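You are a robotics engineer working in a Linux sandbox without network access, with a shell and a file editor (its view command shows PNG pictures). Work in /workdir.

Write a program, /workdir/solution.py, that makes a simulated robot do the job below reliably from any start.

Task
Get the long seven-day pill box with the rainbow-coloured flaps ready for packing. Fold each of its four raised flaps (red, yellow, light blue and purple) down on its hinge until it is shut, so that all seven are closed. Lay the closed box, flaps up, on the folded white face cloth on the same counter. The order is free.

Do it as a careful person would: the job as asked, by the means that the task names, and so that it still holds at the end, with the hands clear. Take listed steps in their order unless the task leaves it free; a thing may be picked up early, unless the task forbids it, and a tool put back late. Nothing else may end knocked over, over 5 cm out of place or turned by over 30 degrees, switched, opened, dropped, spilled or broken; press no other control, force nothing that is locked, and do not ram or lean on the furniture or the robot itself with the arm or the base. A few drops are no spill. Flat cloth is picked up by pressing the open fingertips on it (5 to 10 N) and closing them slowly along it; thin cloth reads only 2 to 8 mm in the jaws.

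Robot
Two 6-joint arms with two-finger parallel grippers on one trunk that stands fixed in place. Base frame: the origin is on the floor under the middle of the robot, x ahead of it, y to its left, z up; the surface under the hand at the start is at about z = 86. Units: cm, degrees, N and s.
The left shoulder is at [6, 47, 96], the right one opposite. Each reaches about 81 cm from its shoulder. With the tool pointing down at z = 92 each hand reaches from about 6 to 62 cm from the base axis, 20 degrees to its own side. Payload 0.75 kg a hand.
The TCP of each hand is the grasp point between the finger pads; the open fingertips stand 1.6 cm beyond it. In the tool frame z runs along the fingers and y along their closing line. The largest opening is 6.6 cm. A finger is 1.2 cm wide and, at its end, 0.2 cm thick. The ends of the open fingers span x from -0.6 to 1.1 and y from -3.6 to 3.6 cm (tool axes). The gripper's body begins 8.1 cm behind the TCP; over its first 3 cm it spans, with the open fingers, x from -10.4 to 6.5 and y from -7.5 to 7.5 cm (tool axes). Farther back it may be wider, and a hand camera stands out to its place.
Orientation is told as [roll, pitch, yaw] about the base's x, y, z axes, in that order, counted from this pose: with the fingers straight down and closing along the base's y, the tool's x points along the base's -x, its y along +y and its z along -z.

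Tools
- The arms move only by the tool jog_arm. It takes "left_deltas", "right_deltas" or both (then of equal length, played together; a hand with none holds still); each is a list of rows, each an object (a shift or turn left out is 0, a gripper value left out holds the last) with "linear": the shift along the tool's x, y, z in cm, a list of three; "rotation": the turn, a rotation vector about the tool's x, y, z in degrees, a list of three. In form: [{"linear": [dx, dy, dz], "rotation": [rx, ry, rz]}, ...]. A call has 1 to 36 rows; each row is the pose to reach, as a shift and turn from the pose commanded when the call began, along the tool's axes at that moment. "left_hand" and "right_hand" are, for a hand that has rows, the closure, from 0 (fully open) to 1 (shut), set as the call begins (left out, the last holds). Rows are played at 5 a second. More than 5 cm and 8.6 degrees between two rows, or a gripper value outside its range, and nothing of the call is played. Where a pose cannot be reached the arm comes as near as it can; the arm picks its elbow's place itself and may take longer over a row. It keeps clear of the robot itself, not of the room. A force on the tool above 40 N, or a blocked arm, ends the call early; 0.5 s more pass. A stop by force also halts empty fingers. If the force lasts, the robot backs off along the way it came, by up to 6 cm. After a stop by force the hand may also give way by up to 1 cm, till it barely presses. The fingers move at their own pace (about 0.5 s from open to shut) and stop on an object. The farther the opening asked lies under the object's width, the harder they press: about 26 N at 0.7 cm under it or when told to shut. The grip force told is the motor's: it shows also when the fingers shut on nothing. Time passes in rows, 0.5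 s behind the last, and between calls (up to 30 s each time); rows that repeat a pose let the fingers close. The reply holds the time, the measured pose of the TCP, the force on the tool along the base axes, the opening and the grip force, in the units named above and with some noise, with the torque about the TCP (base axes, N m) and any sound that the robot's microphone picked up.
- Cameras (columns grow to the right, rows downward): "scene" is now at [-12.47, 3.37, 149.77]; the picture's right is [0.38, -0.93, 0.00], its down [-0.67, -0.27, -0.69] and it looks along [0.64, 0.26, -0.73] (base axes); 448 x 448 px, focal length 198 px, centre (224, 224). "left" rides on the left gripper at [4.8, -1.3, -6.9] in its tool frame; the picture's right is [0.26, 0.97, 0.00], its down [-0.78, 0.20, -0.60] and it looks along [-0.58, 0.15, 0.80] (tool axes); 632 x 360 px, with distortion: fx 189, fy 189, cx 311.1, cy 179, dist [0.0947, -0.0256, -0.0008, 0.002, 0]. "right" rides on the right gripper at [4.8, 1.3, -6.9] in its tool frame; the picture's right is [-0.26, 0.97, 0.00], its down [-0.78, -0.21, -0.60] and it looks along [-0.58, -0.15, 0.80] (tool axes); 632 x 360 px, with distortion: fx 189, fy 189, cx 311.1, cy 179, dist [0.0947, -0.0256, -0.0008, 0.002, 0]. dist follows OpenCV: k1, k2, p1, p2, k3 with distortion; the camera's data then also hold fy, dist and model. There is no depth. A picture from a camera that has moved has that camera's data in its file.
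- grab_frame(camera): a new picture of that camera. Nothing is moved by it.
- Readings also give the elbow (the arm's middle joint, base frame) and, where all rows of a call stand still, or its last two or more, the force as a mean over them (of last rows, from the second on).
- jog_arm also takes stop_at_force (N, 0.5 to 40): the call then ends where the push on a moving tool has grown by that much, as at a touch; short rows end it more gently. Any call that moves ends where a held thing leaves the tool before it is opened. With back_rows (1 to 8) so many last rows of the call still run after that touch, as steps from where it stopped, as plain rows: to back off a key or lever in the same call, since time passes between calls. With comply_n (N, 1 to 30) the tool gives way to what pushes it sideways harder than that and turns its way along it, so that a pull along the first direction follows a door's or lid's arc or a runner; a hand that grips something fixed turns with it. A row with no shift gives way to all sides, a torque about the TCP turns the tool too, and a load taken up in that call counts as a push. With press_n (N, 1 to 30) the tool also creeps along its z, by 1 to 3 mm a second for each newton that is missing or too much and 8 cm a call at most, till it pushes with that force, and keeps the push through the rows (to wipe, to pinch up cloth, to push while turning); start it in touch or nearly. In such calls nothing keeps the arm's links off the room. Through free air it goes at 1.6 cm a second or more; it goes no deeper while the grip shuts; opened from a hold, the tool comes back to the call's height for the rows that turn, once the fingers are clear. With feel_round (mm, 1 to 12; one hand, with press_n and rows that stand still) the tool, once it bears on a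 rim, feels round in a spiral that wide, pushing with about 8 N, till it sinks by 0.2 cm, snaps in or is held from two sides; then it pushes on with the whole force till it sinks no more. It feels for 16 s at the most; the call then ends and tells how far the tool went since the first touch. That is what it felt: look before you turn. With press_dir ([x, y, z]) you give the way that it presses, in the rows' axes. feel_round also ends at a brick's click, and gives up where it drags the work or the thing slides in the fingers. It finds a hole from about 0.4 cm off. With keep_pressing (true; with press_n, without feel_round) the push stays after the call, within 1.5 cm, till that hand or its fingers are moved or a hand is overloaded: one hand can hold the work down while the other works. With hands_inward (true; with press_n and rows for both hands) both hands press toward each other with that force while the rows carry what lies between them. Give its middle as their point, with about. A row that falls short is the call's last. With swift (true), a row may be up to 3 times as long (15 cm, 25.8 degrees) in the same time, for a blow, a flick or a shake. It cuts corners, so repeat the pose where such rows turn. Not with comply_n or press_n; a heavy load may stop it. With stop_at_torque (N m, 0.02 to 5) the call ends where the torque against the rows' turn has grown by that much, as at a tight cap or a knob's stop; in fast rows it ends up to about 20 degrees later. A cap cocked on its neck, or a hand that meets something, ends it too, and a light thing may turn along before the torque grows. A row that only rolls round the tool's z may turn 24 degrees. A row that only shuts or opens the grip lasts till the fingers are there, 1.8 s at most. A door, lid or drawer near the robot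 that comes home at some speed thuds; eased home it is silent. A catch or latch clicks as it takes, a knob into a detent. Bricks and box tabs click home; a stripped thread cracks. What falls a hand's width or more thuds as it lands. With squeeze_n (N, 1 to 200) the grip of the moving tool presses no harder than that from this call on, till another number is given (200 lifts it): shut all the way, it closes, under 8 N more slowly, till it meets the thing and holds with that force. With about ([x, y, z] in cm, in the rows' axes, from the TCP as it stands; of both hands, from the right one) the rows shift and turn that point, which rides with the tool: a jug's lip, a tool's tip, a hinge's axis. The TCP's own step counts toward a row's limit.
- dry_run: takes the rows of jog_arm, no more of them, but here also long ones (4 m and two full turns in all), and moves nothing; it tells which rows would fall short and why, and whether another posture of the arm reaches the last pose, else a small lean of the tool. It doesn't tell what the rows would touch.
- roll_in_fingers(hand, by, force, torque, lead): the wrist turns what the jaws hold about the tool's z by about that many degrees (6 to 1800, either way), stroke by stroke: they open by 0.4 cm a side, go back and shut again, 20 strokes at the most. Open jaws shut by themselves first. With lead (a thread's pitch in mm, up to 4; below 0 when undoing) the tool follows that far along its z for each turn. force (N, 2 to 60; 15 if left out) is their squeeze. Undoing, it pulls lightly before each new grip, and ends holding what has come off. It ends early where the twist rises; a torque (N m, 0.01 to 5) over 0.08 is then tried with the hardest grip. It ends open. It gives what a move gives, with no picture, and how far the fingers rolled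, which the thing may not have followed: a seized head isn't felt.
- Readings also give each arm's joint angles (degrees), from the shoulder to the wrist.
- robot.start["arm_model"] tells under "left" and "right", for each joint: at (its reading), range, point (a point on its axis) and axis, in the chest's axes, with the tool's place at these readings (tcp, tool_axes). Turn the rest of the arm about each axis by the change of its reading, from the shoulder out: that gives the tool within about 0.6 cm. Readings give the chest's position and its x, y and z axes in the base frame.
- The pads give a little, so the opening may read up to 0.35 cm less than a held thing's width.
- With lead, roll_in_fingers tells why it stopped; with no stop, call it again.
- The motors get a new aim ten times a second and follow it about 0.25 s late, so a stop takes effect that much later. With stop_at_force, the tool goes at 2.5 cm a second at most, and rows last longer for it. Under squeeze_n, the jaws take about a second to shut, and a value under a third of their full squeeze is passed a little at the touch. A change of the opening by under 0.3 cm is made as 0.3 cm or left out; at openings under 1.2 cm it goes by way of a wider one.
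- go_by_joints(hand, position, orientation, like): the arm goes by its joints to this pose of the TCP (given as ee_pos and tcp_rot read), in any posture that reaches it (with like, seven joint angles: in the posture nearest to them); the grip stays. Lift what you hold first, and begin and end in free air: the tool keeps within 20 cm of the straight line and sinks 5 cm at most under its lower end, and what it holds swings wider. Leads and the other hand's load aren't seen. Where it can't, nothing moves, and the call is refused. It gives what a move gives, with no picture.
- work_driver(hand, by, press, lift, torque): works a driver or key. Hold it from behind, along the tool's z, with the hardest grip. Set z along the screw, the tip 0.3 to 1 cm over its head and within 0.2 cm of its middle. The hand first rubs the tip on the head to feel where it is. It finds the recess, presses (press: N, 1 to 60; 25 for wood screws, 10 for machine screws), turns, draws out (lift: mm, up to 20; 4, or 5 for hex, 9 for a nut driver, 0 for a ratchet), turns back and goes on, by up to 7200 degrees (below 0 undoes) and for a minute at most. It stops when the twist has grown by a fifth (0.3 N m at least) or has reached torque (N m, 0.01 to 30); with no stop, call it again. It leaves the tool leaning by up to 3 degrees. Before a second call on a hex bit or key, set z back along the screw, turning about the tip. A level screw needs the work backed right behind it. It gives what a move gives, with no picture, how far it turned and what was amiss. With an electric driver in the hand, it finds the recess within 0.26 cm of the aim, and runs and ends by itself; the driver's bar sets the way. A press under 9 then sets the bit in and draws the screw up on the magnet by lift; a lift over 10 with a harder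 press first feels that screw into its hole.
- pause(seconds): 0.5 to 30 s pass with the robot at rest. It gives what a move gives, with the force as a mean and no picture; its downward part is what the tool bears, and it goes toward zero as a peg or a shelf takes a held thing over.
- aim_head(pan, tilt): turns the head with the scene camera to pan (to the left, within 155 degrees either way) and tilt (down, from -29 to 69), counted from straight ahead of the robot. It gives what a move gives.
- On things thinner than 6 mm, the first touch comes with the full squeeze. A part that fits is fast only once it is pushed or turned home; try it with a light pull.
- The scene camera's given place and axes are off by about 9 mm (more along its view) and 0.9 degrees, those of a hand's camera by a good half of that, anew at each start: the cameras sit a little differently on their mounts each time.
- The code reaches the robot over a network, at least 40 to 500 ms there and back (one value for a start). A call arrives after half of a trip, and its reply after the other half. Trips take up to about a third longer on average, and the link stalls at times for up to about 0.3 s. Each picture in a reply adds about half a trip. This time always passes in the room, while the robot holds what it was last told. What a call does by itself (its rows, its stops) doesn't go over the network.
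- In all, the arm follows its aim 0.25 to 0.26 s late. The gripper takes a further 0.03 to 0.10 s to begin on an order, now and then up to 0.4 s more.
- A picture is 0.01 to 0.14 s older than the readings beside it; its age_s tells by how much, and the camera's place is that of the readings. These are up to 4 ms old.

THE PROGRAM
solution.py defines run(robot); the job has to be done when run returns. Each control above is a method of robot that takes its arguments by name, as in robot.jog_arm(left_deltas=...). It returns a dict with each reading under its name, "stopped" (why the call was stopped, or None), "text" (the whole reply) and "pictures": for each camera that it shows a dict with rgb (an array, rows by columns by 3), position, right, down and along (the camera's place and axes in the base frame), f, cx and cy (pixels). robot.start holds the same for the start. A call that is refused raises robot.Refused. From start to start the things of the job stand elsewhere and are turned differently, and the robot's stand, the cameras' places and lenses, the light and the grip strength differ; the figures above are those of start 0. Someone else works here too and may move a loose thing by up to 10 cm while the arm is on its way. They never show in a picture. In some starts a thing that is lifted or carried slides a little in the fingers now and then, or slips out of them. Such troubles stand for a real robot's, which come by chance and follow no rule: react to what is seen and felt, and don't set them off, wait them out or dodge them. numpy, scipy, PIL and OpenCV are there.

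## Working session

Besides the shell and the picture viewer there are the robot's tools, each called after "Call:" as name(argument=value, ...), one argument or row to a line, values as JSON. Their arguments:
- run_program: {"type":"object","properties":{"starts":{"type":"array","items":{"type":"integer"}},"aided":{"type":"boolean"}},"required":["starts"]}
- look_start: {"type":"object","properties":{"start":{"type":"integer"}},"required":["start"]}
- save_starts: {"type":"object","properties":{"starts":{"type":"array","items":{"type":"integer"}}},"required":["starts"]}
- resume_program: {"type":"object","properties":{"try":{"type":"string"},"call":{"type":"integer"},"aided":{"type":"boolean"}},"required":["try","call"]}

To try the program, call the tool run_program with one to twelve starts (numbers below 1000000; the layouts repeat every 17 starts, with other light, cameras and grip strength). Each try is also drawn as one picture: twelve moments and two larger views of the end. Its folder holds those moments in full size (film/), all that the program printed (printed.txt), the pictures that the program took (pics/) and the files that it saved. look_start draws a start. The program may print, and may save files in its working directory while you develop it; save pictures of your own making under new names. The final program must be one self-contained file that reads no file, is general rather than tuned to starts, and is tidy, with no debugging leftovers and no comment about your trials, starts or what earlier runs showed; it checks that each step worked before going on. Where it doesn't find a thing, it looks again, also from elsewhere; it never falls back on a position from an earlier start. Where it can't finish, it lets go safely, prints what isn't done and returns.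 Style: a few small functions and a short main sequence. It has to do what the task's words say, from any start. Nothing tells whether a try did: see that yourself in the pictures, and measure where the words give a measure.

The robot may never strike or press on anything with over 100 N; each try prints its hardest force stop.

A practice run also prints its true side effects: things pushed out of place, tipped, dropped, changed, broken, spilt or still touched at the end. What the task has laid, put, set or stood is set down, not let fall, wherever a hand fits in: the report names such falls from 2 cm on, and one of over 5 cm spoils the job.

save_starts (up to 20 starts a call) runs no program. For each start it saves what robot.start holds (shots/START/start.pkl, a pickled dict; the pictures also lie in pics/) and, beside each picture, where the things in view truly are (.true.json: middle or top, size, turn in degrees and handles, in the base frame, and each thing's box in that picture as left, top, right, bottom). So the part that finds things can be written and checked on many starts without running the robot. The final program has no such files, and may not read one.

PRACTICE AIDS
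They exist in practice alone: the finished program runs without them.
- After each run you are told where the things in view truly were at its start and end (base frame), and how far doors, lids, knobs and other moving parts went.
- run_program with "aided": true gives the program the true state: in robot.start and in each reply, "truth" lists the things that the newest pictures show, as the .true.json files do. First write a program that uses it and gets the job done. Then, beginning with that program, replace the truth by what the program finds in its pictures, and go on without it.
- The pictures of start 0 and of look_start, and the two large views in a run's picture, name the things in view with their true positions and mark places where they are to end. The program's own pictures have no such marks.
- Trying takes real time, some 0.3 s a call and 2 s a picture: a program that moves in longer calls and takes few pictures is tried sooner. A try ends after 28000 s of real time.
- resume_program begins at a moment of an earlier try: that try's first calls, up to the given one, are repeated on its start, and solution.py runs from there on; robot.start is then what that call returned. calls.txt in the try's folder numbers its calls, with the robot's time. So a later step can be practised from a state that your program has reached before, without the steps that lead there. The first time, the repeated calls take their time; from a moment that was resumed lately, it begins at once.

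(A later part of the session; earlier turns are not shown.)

Call:
run_program(
  starts=[1,6,7,9,11,12,15,16],
  aided=true,
)

```text
start 1: the program ran to its end; ended at 8 s after 4 calls; force stops 0; side effects: none; picture: runs/004_start1/film.png
truly, at the start (base frame, cm): Monday lid of the pill box middle [50.5, 5.7, 90.5], turned to 100.0 degrees (shut 0.0, open 125.0); Wednesday lid of the pill box middle [45.5, 4.5, 90.5], turned to 100.0 degrees (shut 0.0, open 125.0); Friday lid of the pill box middle [40.4, 3.2, 90.5], turned to 100.0 degrees (shut 0.0, open 125.0); Sunday lid of the pill box middle [35.4, 1.9, 90.5], turned to 100.0 degrees (shut 0.0, open 125.0); pill box middle [42.3, 6.3, 87.1], turned -166.0 degrees; face cloth middle [35.0, 18.6, 86.6], its own corners [[22.9, 24.7, 86.3], [23.0, 24.2, 86.9], [47.0, 24.0, 86.9], [46.9, 24.4, 86.3]], 52% lying open; Saturday lid of the pill box middle [37.2, 5.1, 88.4], turned to -0.0 degrees (shut 0.0, open 125.0); Thursday lid of the pill box middle [42.3, 6.4, 88.4], turned to -0.0 degrees (shut 0.0, open 125.0); hot towel cabinet switch middle [44.8, 23.0, 89.4], turned to -7.0 degrees (shut -7.0, open 7.0); vitamin tablet middle [33.2, -16.6, 86.8], turned -90.0 degrees; vitamin tablet middle [35.3, -17.8, 86.8], turned -90.0 degrees; tablet dish middle [34.0, -17.8, 86.8], turned -90.0 degrees; vitamin tablet middle [33.2, -19.0, 86.8], turned -90.0 degrees; Tuesday lid of the pill box middle [47.3, 7.7, 88.4], turned to -0.0 degrees (shut 0.0, open 125.0); kettle switch middle [52.3, 2.7, 89.8], turned to 0.0 degrees (shut 0.0, open 14.0); hot towel cabinet door middle [44.7, 37.9, 105.9], turned to -0.0 degrees (shut 0.0, open 110.0)
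truly, at the end (base frame, cm): Monday lid of the pill box middle [50.5, 5.7, 90.5], turned to 100.0 degrees (shut 0.0, open 125.0); Wednesday lid of the pill box middle [45.5, 4.5, 90.5], turned to 100.0 degrees (shut 0.0, open 125.0); Friday lid of the pill box middle [40.4, 3.2, 90.5], turned to 100.0 degrees (shut 0.0, open 125.0); Sunday lid of the pill box middle [35.4, 1.9, 90.5], turned to 100.0 degrees (shut 0.0, open 125.0); pill box middle [42.3, 6.3, 87.1], turned -166.0 degrees; face cloth middle [35.0, 18.6, 86.6], its own corners [[22.9, 24.7, 86.3], [23.0, 24.2, 86.9], [47.0, 24.0, 86.9], [46.9, 24.4, 86.3]], 52% lying open; hot towel cabinet door middle [44.7, 37.9, 105.9], turned to -0.0 degrees (shut 0.0, open 110.0); electric toothbrush button middle [45.6, -35.5, 97.6], slid to -0.0 (shut 0.0, open 0.3); tablet dish middle [34.0, -17.8, 86.8], turned -90.0 degrees; electric toothbrush middle [47.0, -35.5, 96.7], turned -90.0 degrees; hot towel cabinet switch middle [44.8, 23.0, 89.4], turned to -7.0 degrees (shut -7.0, open 7.0); face cleansing brush button middle [46.0, -48.5, 89.3], slid to -0.0 (shut 0.0, open 0.3); face cleansing brush middle [46.0, -51.5, 87.5], turned -90.0 degrees; first aid drawer middle [41.5, 40.1, 73.0], slid to 0.0 (shut 0.0, open 35.0); Saturday lid of the pill box middle [37.2, 5.1, 88.4], turned to -0.0 degrees (shut 0.0, open 125.0); Thursday lid of the pill box middle [42.3, 6.4, 88.4], turned to -0.0 degrees (shut 0.0, open 125.0)
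truly, parts that move: Monday lid of the pill box turns from 0 (shut) to 125 (open) degrees: 100 at the start, 100 to 100 on the way, 100 at the end; Wednesday lid of the pill box turns from 0 (shut) to 125 (open) degrees: 100 at the start, 100 to 100 on the way, 100 at the end; Friday lid of the pill box turns from 0 (shut) to 125 (open) degrees: 100 at the start, 100 to 100 on the way, 100 at the end; Sunday lid of the pill box turns from 0 (shut) to 125 (open) degrees: 100 at the start, 100 to 100 on the way, 100 at the end; Saturday lid of the pill box turns from 0 (shut) to 125 (open) degrees: -0 at the start, -0 to -0 on the way, -0 at the end; Thursday lid of the pill box turns from 0 (shut) to 125 (open) degrees: -0 at the start, -0 to -0 on the way, -0 at the end; hot towel cabinet switch turns from -7 (shut) to 7 (open) degrees: -7 at the start, -7 to -7 on the way, -7 at the end; Tuesday lid of the pill box turns from 0 (shut) to 125 (open) degrees: -0 at the start, -0 to -0 on the way, -0 at the end
park left t 2.6 err [ 0.18 -0.3   0.09] [-0.6 -0.2  0.1] pos [ 20.18  35.7  104.09] F [7.2, -6.6, 4.9] w 6.61 stop None []
park right t 6.1 err [0.04 0.25 0.13] [ 0.8 -0.1  0.1] pos [ 20.04 -35.75 104.13] F [7.7, 7.0, 5.2] w 6.61 stop None []

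start 6: the program ran to its end; ended at 9 s after 4 calls; force stops 0; side effects: none; picture: runs/004_start6/film.png
truly, at the start (base frame, cm): Monday lid of the pill box middle [38.8, -2.8, 90.5], turned to 100.0 degrees (shut 0.0, open 125.0); Wednesday lid of the pill box middle [38.8, 2.4, 90.5], turned to 100.0 degrees (shut 0.0, open 125.0); Friday lid of the pill box middle [38.7, 7.6, 90.5], turned to 100.0 degrees (shut 0.0, open 125.0); Sunday lid of the pill box middle [38.7, 12.8, 90.5], turned to 100.0 degrees (shut 0.0, open 125.0); pill box middle [41.3, 5.0, 87.1], turned 90.0 degrees; face cloth middle [40.0, 23.6, 86.6], its own corners [[27.9, 29.6, 86.3], [28.0, 29.2, 86.9], [52.0, 29.0, 86.9], [51.9, 29.4, 86.3]], 52% lying open; Tuesday lid of the pill box middle [41.4, -0.2, 88.4], turned to -0.0 degrees (shut 0.0, open 125.0); Saturday lid of the pill box middle [41.4, 10.2, 88.4], turned to -0.0 degrees (shut 0.0, open 125.0); Thursday lid of the pill box middle [41.4, 5.0, 88.4], turned to -0.0 degrees (shut 0.0, open 125.0); hot towel cabinet switch middle [49.8, 28.0, 89.4], turned to -7.0 degrees (shut -7.0, open 7.0); vitamin tablet middle [42.6, -19.3, 86.8], turned -90.0 degrees; tablet dish middle [43.4, -20.5, 86.8], turned -90.0 degrees; vitamin tablet middle [42.6, -21.7, 86.8], turned -90.0 degrees; hot towel cabinet door middle [49.7, 42.9, 105.9], turned to 0.0 degrees (shut 0.0, open 110.0); kettle switch middle [57.3, 7.7, 89.8], turned to 0.0 degrees (shut 0.0, open 14.0); aroma diffuser power button middle [61.5, -7.5, 88.0], slid to -0.0 (shut 0.0, open 0.3)
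truly, at the end (base frame, cm): Monday lid of the pill box middle [38.8, -2.8, 90.5], turned to 100.0 degrees (shut 0.0, open 125.0); Wednesday lid of the pill box middle [38.8, 2.4, 90.5], turned to 100.0 degrees (shut 0.0, open 125.0); Friday lid of the pill box middle [38.7, 7.6, 90.5], turned to 100.0 degrees (shut 0.0, open 125.0); Sunday lid of the pill box middle [38.7, 12.8, 90.5], turned to 100.0 degrees (shut 0.0, open 125.0); pill box middle [41.3, 5.0, 87.1], turned 90.0 degrees; face cloth middle [40.0, 23.6, 86.6], its own corners [[27.9, 29.6, 86.3], [28.0, 29.2, 86.9], [52.0, 29.0, 86.9], [51.9, 29.4, 86.3]], 52% lying open; hot towel cabinet door middle [49.7, 42.9, 105.9], turned to 0.0 degrees (shut 0.0, open 110.0); electric toothbrush button middle [50.6, -30.5, 97.6], slid to -0.0 (shut 0.0, open 0.3); tablet dish middle [43.4, -20.5, 86.8], turned -90.0 degrees; hot towel cabinet switch middle [49.8, 28.0, 89.4], turned to -7.0 degrees (shut -7.0, open 7.0); electric toothbrush middle [52.0, -30.5, 96.7], turned -90.0 degrees; face cleansing brush button middle [51.0, -43.5, 89.3], slid to -0.0 (shut 0.0, open 0.3); face cleansing brush middle [51.0, -46.5, 87.5], turned -90.0 degrees; face brush head middle [51.0, -50.5, 89.9], turned to 0.0 degrees (shut 0.0, open 360.0); Saturday lid of the pill box middle [41.4, 10.2, 88.4], turned to -0.0 degrees (shut 0.0, open 125.0); Thursday lid of the pill box middle [41.4, 5.0, 88.4], turned to -0.0 degrees (shut 0.0, open 125.0)
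truly, parts that move: Monday lid of the pill box turns from 0 (shut) to 125 (open) degrees: 100 at the start, 100 to 100 on the way, 100 at the end; Wednesday lid of the pill box turns from 0 (shut) to 125 (open) degrees: 100 at the start, 100 to 100 on the way, 100 at the end; Friday lid of the pill box turns from 0 (shut) to 125 (open) degrees: 100 at the start, 100 to 100 on the way, 100 at the end; Sunday lid of the pill box turns from 0 (shut) to 125 (open) degrees: 100 at the start, 100 to 100 on the way, 100 at the end; Tuesday lid of the pill box turns from 0 (shut) to 125 (open) degrees: -0 at the start, -0 to -0 on the way, -0 at the end; Saturday lid of the pill box turns from 0 (shut) to 125 (open) degrees: -0 at the start, -0 to -0 on the way, -0 at the end; Thursday lid of the pill box turns from 0 (shut) to 125 (open) degrees: -0 at the start, -0 to -0 on the way, -0 at the end; hot towel cabinet switch turns from -7 (shut) to 7 (open) degrees: -7 at the start, -7 to -7 on the way, -7 at the end
park left t 2.7 err [ 0.36 -0.15  0.15] [-0.3 -0.3 -0.1] pos [ 20.36  35.85 104.15] F [8.3, -6.8, 5.7] w 6.6 stop None []
park right t 6.5 err [ 0.14 -0.07  0.2 ] [ 0.6 -0.2  0.3] pos [ 20.14 -36.07 104.2 ] F [8.0, 7.6, 5.6] w 6.6 stop None []

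start 7: the program ran to its end; ended at 8 s after 4 calls; force stops 0; side effects: none; picture: runs/004_start7/film.png
truly, at the start (base frame, cm): Monday lid of the pill box middle [23.0, -30.2, 90.5], turned to 100.0 degrees (shut 0.0, open 125.0); Wednesday lid of the pill box middle [28.2, -29.5, 90.5], turned to 100.0 degrees (shut 0.0, open 125.0); Friday lid of the pill box middle [33.3, -28.8, 90.5], turned to 100.0 degrees (shut 0.0, open 125.0); Sunday lid of the pill box middle [38.5, -28.2, 90.5], turned to 100.0 degrees (shut 0.0, open 125.0); pill box middle [31.1, -31.7, 87.1], turned 7.0 degrees; face cloth middle [35.0, 18.6, 86.6], its own corners [[22.9, 24.7, 86.3], [23.0, 24.2, 86.9], [47.0, 24.0, 86.9], [46.9, 24.4, 86.3]], 52% lying open; electric toothbrush middle [47.0, -35.5, 96.7], turned -90.0 degrees; Saturday lid of the pill box middle [36.3, -31.1, 88.4], turned to -0.0 degrees (shut 0.0, open 125.0); vitamin tablet middle [35.3, -44.1, 86.8], turned -90.0 degrees; vitamin tablet middle [33.2, -42.9, 86.8], turned -90.0 degrees; Thursday lid of the pill box middle [31.1, -31.8, 88.4], turned to -0.0 degrees (shut 0.0, open 125.0); vitamin tablet middle [33.2, -45.3, 86.8], turned -90.0 degrees; face cleansing brush button middle [46.0, -48.5, 89.3], slid to -0.0 (shut 0.0, open 0.3); tablet dish middle [34.0, -44.1, 86.8], turned -90.0 degrees; Tuesday lid of the pill box middle [25.9, -32.5, 88.4], turned to -0.0 degrees (shut 0.0, open 125.0); kettle switch middle [52.3, 2.7, 89.8], turned to 0.0 degrees (shut 0.0, open 14.0)
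truly, at the end (base frame, cm): Monday lid of the pill box middle [23.0, -30.2, 90.5], turned to 100.0 degrees (shut 0.0, open 125.0); Wednesday lid of the pill box middle [28.2, -29.5, 90.5], turned to 100.0 degrees (shut 0.0, open 125.0); Friday lid of the pill box middle [33.3, -28.8, 90.5], turned to 100.0 degrees (shut 0.0, open 125.0); Sunday lid of the pill box middle [38.5, -28.2, 90.5], turned to 100.0 degrees (shut 0.0, open 125.0); pill box middle [31.1, -31.7, 87.1], turned 7.0 degrees; face cloth middle [35.0, 18.6, 86.6], its own corners [[22.9, 24.7, 86.3], [23.0, 24.2, 86.9], [47.0, 24.0, 86.9], [46.9, 24.4, 86.3]], 52% lying open; Tuesday lid of the pill box middle [25.9, -32.5, 88.4], turned to -0.0 degrees (shut 0.0, open 125.0); Thursday lid of the pill box middle [31.1, -31.8, 88.4], turned to -0.0 degrees (shut 0.0, open 125.0); vitamin tablet middle [33.2, -42.9, 86.8], turned -90.0 degrees; vitamin tablet middle [33.2, -45.3, 86.8], turned -90.0 degrees; Saturday lid of the pill box middle [36.3, -31.1, 88.4], turned to -0.0 degrees (shut 0.0, open 125.0); tablet dish middle [34.0, -44.1, 86.8], turned -90.0 degrees; vitamin tablet middle [35.3, -44.1, 86.8], turned -90.0 degrees; hot towel cabinet door middle [44.7, 37.9, 105.9], turned to 0.0 degrees (shut 0.0, open 110.0); electric toothbrush button middle [45.6, -35.5, 97.6], slid to -0.0 (shut 0.0, open 0.3); electric toothbrush middle [47.0, -35.5, 96.7], turned -90.0 degrees
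truly, parts that move: Monday lid of the pill box turns from 0 (shut) to 125 (open) degrees: 100 at the start, 100 to 100 on the way, 100 at the end; Wednesday lid of the pill box turns from 0 (shut) to 125 (open) degrees: 100 at the start, 100 to 100 on the way, 100 at the end; Friday lid of the pill box turns from 0 (shut) to 125 (open) degrees: 100 at the start, 100 to 100 on the way, 100 at the end; Sunday lid of the pill box turns from 0 (shut) to 125 (open) degrees: 100 at the start, 100 to 100 on the way, 100 at the end; Saturday lid of the pill box turns from 0 (shut) to 125 (open) degrees: -0 at the start, -0 to -0 on the way, -0 at the end; Thursday lid of the pill box turns from 0 (shut) to 125 (open) degrees: -0 at the start, -0 to -0 on the way, -0 at the end; face cleansing brush button slides from 0 (shut) to 3 (open) mm: -0 at the start, -0 to -0 on the way, -0 at the end; Tuesday lid of the pill box turns from 0 (shut) to 125 (open) degrees: -0 at the start, -0 to -0 on the way, -0 at the end
park left t 3.6 err [ 0.11 -0.12  0.15] [-0.8 -0.2 -0.1] pos [ 20.11  35.88 104.15] F [7.4, -6.9, 5.9] w 6.59 stop None []
park right t 6.0 err [-0.09 -0.14  0.51] [ 0.4 -0.7  0.1] pos [ 19.91 -36.14 104.51] F [0.3, -0.1, 5.8] w 6.59 stop None []

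start 9: the program ran to its end; ended at 7 s after 4 calls; force stops 0; side effects: none; picture: runs/004_start9/film.png
truly, at the start (base frame, cm): Monday lid of the pill box middle [33.5, -20.3, 90.5], turned to 100.0 degrees (shut 0.0, open 125.0); Wednesday lid of the pill box middle [38.2, -18.1, 90.5], turned to 100.0 degrees (shut 0.0, open 125.0); Friday lid of the pill box middle [42.9, -15.9, 90.5], turned to 100.0 degrees (shut 0.0, open 125.0); Sunday lid of the pill box middle [47.6, -13.7, 90.5], turned to 100.0 degrees (shut 0.0, open 125.0); pill box middle [41.6, -19.3, 87.1], turned 25.0 degrees; face cloth middle [40.0, 18.6, 86.6], its own corners [[27.9, 24.6, 86.3], [28.0, 24.2, 86.9], [52.0, 24.0, 86.9], [51.9, 24.4, 86.3]], 52% lying open; vitamin tablet middle [38.2, -42.1, 86.8], turned -90.0 degrees; vitamin tablet middle [38.2, -44.5, 86.8], turned -90.0 degrees; vitamin tablet middle [40.3, -43.3, 86.8], turned -90.0 degrees; tablet dish middle [39.0, -43.3, 86.8], turned -90.0 degrees; electric toothbrush middle [52.0, -35.5, 96.7], turned -90.0 degrees; face cleansing brush button middle [51.0, -48.5, 89.3], slid to -0.0 (shut 0.0, open 0.3); face brush head middle [51.0, -55.5, 89.9], turned to 0.0 degrees (shut 0.0, open 360.0); face cleansing brush middle [51.0, -51.5, 87.5], turned -90.0 degrees; kettle switch middle [57.3, 2.7, 89.8], turned to 0.0 degrees (shut 0.0, open 14.0); Saturday lid of the pill box middle [46.3, -17.2, 88.4], turned to -0.0 degrees (shut 0.0, open 125.0)
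truly, at the end (base frame, cm): Monday lid of the pill box middle [33.5, -20.3, 90.5], turned to 100.0 degrees (shut 0.0, open 125.0); Wednesday lid of the pill box middle [38.2, -18.1, 90.5], turned to 100.0 degrees (shut 0.0, open 125.0); Friday lid of the pill box middle [42.9, -15.9, 90.5], turned to 100.0 degrees (shut 0.0, open 125.0); Sunday lid of the pill box middle [47.6, -13.7, 90.5], turned to 100.0 degrees (shut 0.0, open 125.0); pill box middle [41.6, -19.3, 87.1], turned 25.0 degrees; face cloth middle [40.0, 18.6, 86.6], its own corners [[27.9, 24.6, 86.3], [28.0, 24.2, 86.9], [52.0, 24.0, 86.9], [51.9, 24.4, 86.3]], 52% lying open; vitamin tablet middle [38.2, -42.1, 86.8], turned -90.0 degrees; vitamin tablet middle [38.2, -44.5, 86.8], turned -90.0 degrees; tablet dish middle [39.0, -43.3, 86.8], turned -90.0 degrees; Tuesday lid of the pill box middle [36.9, -21.6, 88.4], turned to -0.0 degrees (shut 0.0, open 125.0); vitamin tablet middle [40.3, -43.3, 86.8], turned -90.0 degrees; hot towel cabinet door middle [49.7, 37.9, 105.9], turned to 0.0 degrees (shut 0.0, open 110.0); electric toothbrush button middle [50.6, -35.5, 97.6], slid to -0.0 (shut 0.0, open 0.3); Thursday lid of the pill box middle [41.6, -19.4, 88.4], turned to -0.0 degrees (shut 0.0, open 125.0); electric toothbrush middle [52.0, -35.5, 96.7], turned -90.0 degrees; Saturday lid of the pill box middle [46.3, -17.2, 88.4], turned to -0.0 degrees (shut 0.0, open 125.0)
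truly, parts that move: Monday lid of the pill box turns from 0 (shut) to 125 (open) degrees: 100 at the start, 100 to 100 on the way, 100 at the end; Wednesday lid of the pill box turns from 0 (shut) to 125 (open) degrees: 100 at the start, 100 to 100 on the way, 100 at the end; Friday lid of the pill box turns from 0 (shut) to 125 (open) degrees: 100 at the start, 100 to 100 on the way, 100 at the end; Sunday lid of the pill box turns from 0 (shut) to 125 (open) degrees: 100 at the start, 100 to 100 on the way, 100 at the end; face cleansing brush button slides from 0 (shut) to 3 (open) mm: -0 at the start, -0 to -0 on the way, -0 at the end; face brush head turns from 0 (shut) to 360 (open) degrees: 0 at the start, 0 to 0 on the way, 0 at the end; kettle switch turns from 0 (shut) to 14 (open) degrees: 0 at the start, 0 to 0 on the way, 0 at the end; Saturday lid of the pill box turns from 0 (shut) to 125 (open) degrees: -0 at the start, -0 to -0 on the way, -0 at the end
park left t 3.6 err [-0.03 -0.42 -0.26] [-0.6 -0.4 -0.1] pos [ 19.97  35.58 103.74] F [6.8, -7.6, 4.2] w 6.59 stop None []
park right t 5.9 err [ 0.09 -0.44  0.35] [ 0.3 -0.8 -0.2] pos [ 20.09 -36.44 104.35] F [1.1, -0.9, 7.2] w 6.59 stop None []

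start 11: the program ran to its end; ended at 7 s after 4 calls; force stops 0; side effects: none; picture: runs/004_start11/film.png
truly, at the start (base frame, cm): Monday lid of the pill box middle [51.6, 4.4, 90.5], turned to 100.0 degrees (shut 0.0, open 125.0); Wednesday lid of the pill box middle [46.4, 4.2, 90.5], turned to 100.0 degrees (shut 0.0, open 125.0); Friday lid of the pill box middle [41.2, 4.1, 90.5], turned to 100.0 degrees (shut 0.0, open 125.0); Sunday lid of the pill box middle [36.0, 3.9, 90.5], turned to 100.0 degrees (shut 0.0, open 125.0); pill box middle [43.7, 6.7, 87.1], turned -178.0 degrees; face cloth middle [40.0, 23.6, 86.6], its own corners [[27.9, 29.6, 86.3], [28.0, 29.2, 86.9], [52.0, 29.0, 86.9], [51.9, 29.4, 86.3]], 52% lying open; hot towel cabinet switch middle [49.8, 28.0, 89.4], turned to -7.0 degrees (shut -7.0, open 7.0); Saturday lid of the pill box middle [38.5, 6.6, 88.4], turned to -0.0 degrees (shut 0.0, open 125.0); vitamin tablet middle [38.2, -11.0, 86.8], turned -90.0 degrees; hot towel cabinet door middle [49.7, 42.9, 105.9], turned to 0.0 degrees (shut 0.0, open 110.0); vitamin tablet middle [38.2, -13.4, 86.8], turned -90.0 degrees; tablet dish middle [39.0, -12.2, 86.8], turned -90.0 degrees; Thursday lid of the pill box middle [43.7, 6.8, 88.4], turned to -0.0 degrees (shut 0.0, open 125.0); vitamin tablet middle [40.3, -12.2, 86.8], turned -90.0 degrees; Tuesday lid of the pill box middle [48.9, 7.0, 88.4], turned to -0.0 degrees (shut 0.0, open 125.0); kettle switch middle [57.3, 7.7, 89.8], turned to 0.0 degrees (shut 0.0, open 14.0)
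truly, at the end (base frame, cm): Monday lid of the pill box middle [51.6, 4.4, 90.5], turned to 100.0 degrees (shut 0.0, open 125.0); Wednesday lid of the pill box middle [46.4, 4.2, 90.5], turned to 100.0 degrees (shut 0.0, open 125.0); Friday lid of the pill box middle [41.2, 4.1, 90.5], turned to 100.0 degrees (shut 0.0, open 125.0); Sunday lid of the pill box middle [36.0, 3.9, 90.5], turned to 100.0 degrees (shut 0.0, open 125.0); pill box middle [43.7, 6.7, 87.1], turned -178.0 degrees; face cloth middle [40.0, 23.6, 86.6], its own corners [[27.9, 29.6, 86.3], [28.0, 29.2, 86.9], [52.0, 29.0, 86.9], [51.9, 29.4, 86.3]], 52% lying open; hot towel cabinet door middle [49.7, 42.9, 105.9], turned to 0.0 degrees (shut 0.0, open 110.0); electric toothbrush button middle [50.6, -30.5, 97.6], slid to -0.0 (shut 0.0, open 0.3); vitamin tablet middle [38.2, -13.4, 86.8], turned -90.0 degrees; hot towel cabinet switch middle [49.8, 28.0, 89.4], turned to -7.0 degrees (shut -7.0, open 7.0); electric toothbrush middle [52.0, -30.5, 96.7], turned -90.0 degrees; tablet dish middle [39.0, -12.2, 86.8], turned -90.0 degrees; vitamin tablet middle [38.2, -11.0, 86.8], turned -90.0 degrees; face cleansing brush button middle [51.0, -43.5, 89.3], slid to -0.0 (shut 0.0, open 0.3); vitamin tablet middle [40.3, -12.2, 86.8], turned -90.0 degrees; face cleansing brush middle [51.0, -46.5, 87.5], turned -90.0 degrees
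truly, parts that move: Monday lid of the pill box turns from 0 (shut) to 125 (open) degrees: 100 at the start, 100 to 100 on the way, 100 at the end; Wednesday lid of the pill box turns from 0 (shut) to 125 (open) degrees: 100 at the start, 100 to 100 on the way, 100 at the end; Friday lid of the pill box turns from 0 (shut) to 125 (open) degrees: 100 at the start, 100 to 100 on the way, 100 at the end; Sunday lid of the pill box turns from 0 (shut) to 125 (open) degrees: 100 at the start, 100 to 100 on the way, 100 at the end; hot towel cabinet switch turns from -7 (shut) to 7 (open) degrees: -7 at the start, -7 to -7 on the way, -7 at the end; Saturday lid of the pill box turns from 0 (shut) to 125 (open) degrees: -0 at the start, -0 to -0 on the way, -0 at the end; hot towel cabinet door turns from 0 (shut) to 110 (open) degrees: 0 at the start, 0 to 0 on the way, 0 at the end; Thursday lid of the pill box turns from 0 (shut) to 125 (open) degrees: -0 at the start, -0 to -0 on the way, -0 at the end
park left t 2.4 err [ 0.1  -0.3   0.06] [-0.2 -0.2 -0.2] pos [ 20.1   35.7  104.06] F [8.3, -8.5, 5.0] w 6.61 stop None []
park right t 5.5 err [0.17 0.27 0.09] [ 0.7 -0.2  0. ] pos [ 20.17 -35.73 104.09] F [8.2, 7.8, 5.5] w 6.61 stop None []

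start 12: the program ran to its end; ended at 7 s after 4 calls; force stops 0; side effects: none; picture: runs/004_start12/film.png
truly, at the start (base frame, cm): Monday lid of the pill box middle [47.5, -29.6, 90.5], turned to 100.0 degrees (shut 0.0, open 125.0); Wednesday lid of the pill box middle [44.2, -25.5, 90.5], turned to 100.0 degrees (shut 0.0, open 125.0); Friday lid of the pill box middle [40.9, -21.5, 90.5], turned to 100.0 degrees (shut 0.0, open 125.0); Sunday lid of the pill box middle [37.6, -17.5, 90.5], turned to 100.0 degrees (shut 0.0, open 125.0); pill box middle [44.5, -21.9, 87.1], turned 129.0 degrees; face cloth middle [40.0, 18.6, 86.6], its own corners [[27.8, 24.7, 86.3], [27.9, 24.3, 86.9], [52.0, 24.0, 86.9], [51.9, 24.5, 86.3]], 52% lying open; electric toothbrush button middle [50.6, -35.5, 97.6], slid to -0.0 (shut 0.0, open 0.3); electric toothbrush middle [52.0, -35.5, 96.7], turned -90.0 degrees; vitamin tablet middle [38.2, -36.1, 86.8], turned -90.0 degrees; vitamin tablet middle [38.2, -38.5, 86.8], turned -90.0 degrees; vitamin tablet middle [40.3, -37.3, 86.8], turned -90.0 degrees; tablet dish middle [39.0, -37.3, 86.8], turned -90.0 degrees; Saturday lid of the pill box middle [41.3, -17.8, 88.4], turned to -0.0 degrees (shut 0.0, open 125.0); Tuesday lid of the pill box middle [47.9, -25.9, 88.4], turned to -0.0 degrees (shut 0.0, open 125.0); Thursday lid of the pill box middle [44.6, -21.8, 88.4], turned to -0.0 degrees (shut 0.0, open 125.0); face cleansing brush button middle [51.0, -48.5, 89.3], slid to -0.0 (shut 0.0, open 0.3)
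truly, at the end (base frame, cm): Monday lid of the pill box middle [47.5, -29.6, 90.5], turned to 100.0 degrees (shut 0.0, open 125.0); Wednesday lid of the pill box middle [44.2, -25.5, 90.5], turned to 100.0 degrees (shut 0.0, open 125.0); Sunday lid of the pill box middle [37.6, -17.5, 90.5], turned to 100.0 degrees (shut 0.0, open 125.0); pill box middle [44.5, -21.9, 87.1], turned 129.0 degrees; face cloth middle [40.0, 18.6, 86.6], its own corners [[27.8, 24.7, 86.3], [27.9, 24.3, 86.9], [52.0, 24.0, 86.9], [51.9, 24.5, 86.3]], 52% lying open; vitamin tablet middle [38.2, -36.1, 86.8], turned -90.0 degrees; vitamin tablet middle [38.2, -38.5, 86.8], turned -90.0 degrees; tablet dish middle [39.0, -37.3, 86.8], turned -90.0 degrees; vitamin tablet middle [40.3, -37.3, 86.8], turned -90.0 degrees; hot towel cabinet door middle [49.7, 37.9, 105.9], turned to 0.0 degrees (shut 0.0, open 110.0); electric toothbrush button middle [50.6, -35.5, 97.6], slid to -0.0 (shut 0.0, open 0.3); Saturday lid of the pill box middle [41.3, -17.8, 88.4], turned to -0.0 degrees (shut 0.0, open 125.0); Thursday lid of the pill box middle [44.6, -21.8, 88.4], turned to -0.0 degrees (shut 0.0, open 125.0); Tuesday lid of the pill box middle [47.9, -25.9, 88.4], turned to -0.0 degrees (shut 0.0, open 125.0); electric toothbrush middle [52.0, -35.5, 96.7], turned -90.0 degrees; face cleansing brush button middle [51.0, -48.5, 89.3], slid to -0.0 (shut 0.0, open 0.3)
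truly, parts that move: Monday lid of the pill box turns from 0 (shut) to 125 (open) degrees: 100 at the start, 100 to 100 on the way, 100 at the end; Wednesday lid of the pill box turns from 0 (shut) to 125 (open) degrees: 100 at the start, 100 to 100 on the way, 100 at the end; Friday lid of the pill box turns from 0 (shut) to 125 (open) degrees: 100 at the start, 100 to 100 on the way, 100 at the end; Sunday lid of the pill box turns from 0 (shut) to 125 (open) degrees: 100 at the start, 100 to 100 on the way, 100 at the end; electric toothbrush button slides from 0 (shut) to 3 (open) mm: -0 at the start, -0 to -0 on the way, -0 at the end; Saturday lid of the pill box turns from 0 (shut) to 125 (open) degrees: -0 at the start, -0 to -0 on the way, -0 at the end; Tuesday lid of the pill box turns from 0 (shut) to 125 (open) degrees: -0 at the start, -0 to -0 on the way, -0 at the end; Thursday lid of the pill box turns from 0 (shut) to 125 (open) degrees: -0 at the start, -0 to -0 on the way, -0 at the end
park left t 3.4 err [-0.02 -0.26 -0.02] [-0.6 -0.2 -0.1] pos [ 19.98  35.74 103.98] F [8.6, -7.2, 5.6] w 6.61 stop None []
park right t 5.8 err [ 0.04  0.36 -0.06] [-0.2  0.   0. ] pos [ 20.04 -35.64 103.94] F [6.7, 7.7, 7.3] w 6.61 stop None []

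start 15: the program ran to its end; ended at 7 s after 4 calls; force stops 0; side effects: none; picture: runs/004_start15/film.png
truly, at the start (base frame, cm): Monday lid of the pill box middle [29.9, -10.4, 90.5], turned to 100.0 degrees (shut 0.0, open 125.0); Wednesday lid of the pill box middle [35.0, -9.4, 90.5], turned to 100.0 degrees (shut 0.0, open 125.0); Friday lid of the pill box middle [40.0, -8.4, 90.5], turned to 100.0 degrees (shut 0.0, open 125.0); Sunday lid of the pill box middle [45.1, -7.4, 90.5], turned to 100.0 degrees (shut 0.0, open 125.0); pill box middle [38.0, -11.4, 87.1], turned 11.0 degrees; face cloth middle [35.0, 18.6, 86.6], its own corners [[22.8, 24.7, 86.3], [22.9, 24.3, 86.9], [47.0, 24.0, 86.9], [46.9, 24.5, 86.3]], 52% lying open; electric toothbrush button middle [45.6, -35.5, 97.6], slid to -0.0 (shut 0.0, open 0.3); electric toothbrush middle [47.0, -35.5, 96.7], turned -90.0 degrees; vitamin tablet middle [35.3, -35.8, 86.8], turned -90.0 degrees; vitamin tablet middle [33.2, -34.6, 86.8], turned -90.0 degrees; tablet dish middle [34.0, -35.8, 86.8], turned -90.0 degrees; vitamin tablet middle [33.2, -37.0, 86.8], turned -90.0 degrees; kettle switch middle [52.3, 2.8, 89.8], turned to 0.0 degrees (shut 0.0, open 14.0); face cleansing brush button middle [46.0, -48.5, 89.3], slid to -0.0 (shut 0.0, open 0.3); Thursday lid of the pill box middle [38.0, -11.5, 88.4], turned to -0.0 degrees (shut 0.0, open 125.0); Tuesday lid of the pill box middle [32.9, -12.5, 88.4], turned to -0.0 degrees (shut 0.0, open 125.0)
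truly, at the end (base frame, cm): Monday lid of the pill box middle [29.9, -10.4, 90.5], turned to 100.0 degrees (shut 0.0, open 125.0); Wednesday lid of the pill box middle [35.0, -9.4, 90.5], turned to 100.0 degrees (shut 0.0, open 125.0); Friday lid of the pill box middle [40.0, -8.4, 90.5], turned to 100.0 degrees (shut 0.0, open 125.0); pill box middle [38.0, -11.4, 87.1], turned 11.0 degrees; face cloth middle [35.0, 18.6, 86.6], its own corners [[22.8, 24.7, 86.3], [22.9, 24.3, 86.9], [47.0, 24.0, 86.9], [46.9, 24.5, 86.3]], 52% lying open; vitamin tablet middle [33.2, -37.0, 86.8], turned -90.0 degrees; vitamin tablet middle [33.2, -34.6, 86.8], turned -90.0 degrees; tablet dish middle [34.0, -35.8, 86.8], turned -90.0 degrees; vitamin tablet middle [35.3, -35.8, 86.8], turned -90.0 degrees; hot towel cabinet door middle [44.7, 37.9, 105.9], turned to 0.0 degrees (shut 0.0, open 110.0); electric toothbrush button middle [45.6, -35.5, 97.6], slid to -0.0 (shut 0.0, open 0.3); electric toothbrush middle [47.0, -35.5, 96.7], turned -90.0 degrees; Tuesday lid of the pill box middle [32.9, -12.5, 88.4], turned to -0.0 degrees (shut 0.0, open 125.0); face cleansing brush button middle [46.0, -48.5, 89.3], slid to -0.0 (shut 0.0, open 0.3); Thursday lid of the pill box middle [38.0, -11.5, 88.4], turned to -0.0 degrees (shut 0.0, open 125.0); face cleansing brush middle [46.0, -51.5, 87.5], turned -90.0 degrees
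truly, parts that move: Monday lid of the pill box turns from 0 (shut) to 125 (open) degrees: 100 at the start, 100 to 100 on the way, 100 at the end; Wednesday lid of the pill box turns from 0 (shut) to 125 (open) degrees: 100 at the start, 100 to 100 on the way, 100 at the end; Friday lid of the pill box turns from 0 (shut) to 125 (open) degrees: 100 at the start, 100 to 100 on the way, 100 at the end; Sunday lid of the pill box turns from 0 (shut) to 125 (open) degrees: 100 at the start, 100 to 100 on the way, 100 at the end; electric toothbrush button slides from 0 (shut) to 3 (open) mm: -0 at the start, -0 to -0 on the way, -0 at the end; kettle switch turns from 0 (shut) to 14 (open) degrees: 0 at the start, 0 to 0 on the way, 0 at the end; face cleansing brush button slides from 0 (shut) to 3 (open) mm: -0 at the start, -0 to -0 on the way, -0 at the end; Thursday lid of the pill box turns from 0 (shut) to 125 (open) degrees: -0 at the start, -0 to -0 on the way, -0 at the end
park left t 3.2 err [ 0.21 -0.16  0.02] [-0.4 -0.3 -0.1] pos [ 20.21  35.84 104.02] F [7.1, -6.6, 4.0] w 6.6 stop None []
park right t 5.3 err [-0.13  0.16  0.11] [-0.2 -0.2 -0. ] pos [ 19.87 -35.84 104.11] F [6.5, 7.4, 6.3] w 6.6 stop None []

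start 16: the program ran to its end; ended at 7 s after 4 calls; force stops 0; side effects: none; picture: runs/004_start16/film.png
truly, at the start (base frame, cm): Wednesday lid of the pill box middle [39.3, -13.9, 90.5], turned to 100.0 degrees (shut 0.0, open 125.0); Friday lid of the pill box middle [34.3, -12.6, 90.5], turned to 100.0 degrees (shut 0.0, open 125.0); Sunday lid of the pill box middle [29.2, -11.4, 90.5], turned to 100.0 degrees (shut 0.0, open 125.0); pill box middle [37.4, -10.8, 87.1], turned 166.0 degrees; face cloth middle [35.0, 18.6, 86.6], its own corners [[22.8, 24.7, 86.3], [22.9, 24.3, 86.9], [47.0, 24.0, 86.9], [46.9, 24.5, 86.3]], 52% lying open; electric toothbrush button middle [45.6, -35.5, 97.6], slid to -0.0 (shut 0.0, open 0.3); Saturday lid of the pill box middle [32.4, -9.4, 88.4], turned to -0.0 degrees (shut 0.0, open 125.0); electric toothbrush middle [47.0, -35.5, 96.7], turned -90.0 degrees; Thursday lid of the pill box middle [37.4, -10.7, 88.4], turned to -0.0 degrees (shut 0.0, open 125.0); vitamin tablet middle [37.2, -26.7, 86.8], turned -90.0 degrees; vitamin tablet middle [37.2, -24.3, 86.8], turned -90.0 degrees; hot towel cabinet switch middle [44.8, 23.0, 89.4], turned to -7.0 degrees (shut -7.0, open 7.0); tablet dish middle [38.0, -25.5, 86.8], turned -90.0 degrees; vitamin tablet middle [39.3, -25.5, 86.8], turned -90.0 degrees; kettle switch middle [52.3, 2.8, 89.8], turned to 0.0 degrees (shut 0.0, open 14.0); Tuesday lid of the pill box middle [42.5, -12.0, 88.4], turned to -0.0 degrees (shut 0.0, open 125.0)
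truly, at the end (base frame, cm): Wednesday lid of the pill box middle [39.3, -13.9, 90.5], turned to 100.0 degrees (shut 0.0, open 125.0); Friday lid of the pill box middle [34.3, -12.6, 90.5], turned to 100.0 degrees (shut 0.0, open 125.0); Sunday lid of the pill box middle [29.2, -11.4, 90.5], turned to 100.0 degrees (shut 0.0, open 125.0); pill box middle [37.4, -10.8, 87.1], turned 166.0 degrees; face cloth middle [35.0, 18.6, 86.6], its own corners [[22.8, 24.7, 86.3], [22.9, 24.3, 86.9], [47.0, 24.0, 86.9], [46.9, 24.5, 86.3]], 52% lying open; hot towel cabinet door middle [44.7, 37.9, 105.9], turned to 0.0 degrees (shut 0.0, open 110.0); vitamin tablet middle [37.2, -26.7, 86.8], turned -90.0 degrees; electric toothbrush button middle [45.6, -35.5, 97.6], slid to -0.0 (shut 0.0, open 0.3); vitamin tablet middle [37.2, -24.3, 86.8], turned -90.0 degrees; tablet dish middle [38.0, -25.5, 86.8], turned -90.0 degrees; vitamin tablet middle [39.3, -25.5, 86.8], turned -90.0 degrees; electric toothbrush middle [47.0, -35.5, 96.7], turned -90.0 degrees; hot towel cabinet switch middle [44.8, 23.0, 89.4], turned to -7.0 degrees (shut -7.0, open 7.0); face cleansing brush button middle [46.0, -48.5, 89.3], slid to -0.0 (shut 0.0, open 0.3); Saturday lid of the pill box middle [32.4, -9.4, 88.4], turned to -0.0 degrees (shut 0.0, open 125.0); face cleansing brush middle [46.0, -51.5, 87.5], turned -90.0 degrees
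truly, parts that move: Wednesday lid of the pill box turns from 0 (shut) to 125 (open) degrees: 100 at the start, 100 to 100 on the way, 100 at the end; Friday lid of the pill box turns from 0 (shut) to 125 (open) degrees: 100 at the start, 100 to 100 on the way, 100 at the end; Sunday lid of the pill box turns from 0 (shut) to 125 (open) degrees: 100 at the start, 100 to 100 on the way, 100 at the end; electric toothbrush button slides from 0 (shut) to 3 (open) mm: -0 at the start, -0 to -0 on the way, -0 at the end; Saturday lid of the pill box turns from 0 (shut) to 125 (open) degrees: -0 at the start, -0 to -0 on the way, -0 at the end; Thursday lid of the pill box turns from 0 (shut) to 125 (open) degrees: -0 at the start, -0 to -0 on the way, -0 at the end; hot towel cabinet switch turns from -7 (shut) to 7 (open) degrees: -7 at the start, -7 to -7 on the way, -7 at the end; kettle switch turns from 0 (shut) to 14 (open) degrees: 0 at the start, 0 to 0 on the way, 0 at the end
park left t 3.0 err [ 0.05 -0.35  0.08] [-0.4  0.  -0.2] pos [ 20.05  35.65 104.08] F [6.7, -6.2, 4.0] w 6.59 stop None []
park right t 5.5 err [0.11 0.17 0.23] [-0.4  0.2  0. ] pos [ 20.11 -35.83 104.23] F [8.0, 8.3, 7.8] w 6.59 stop None []
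```

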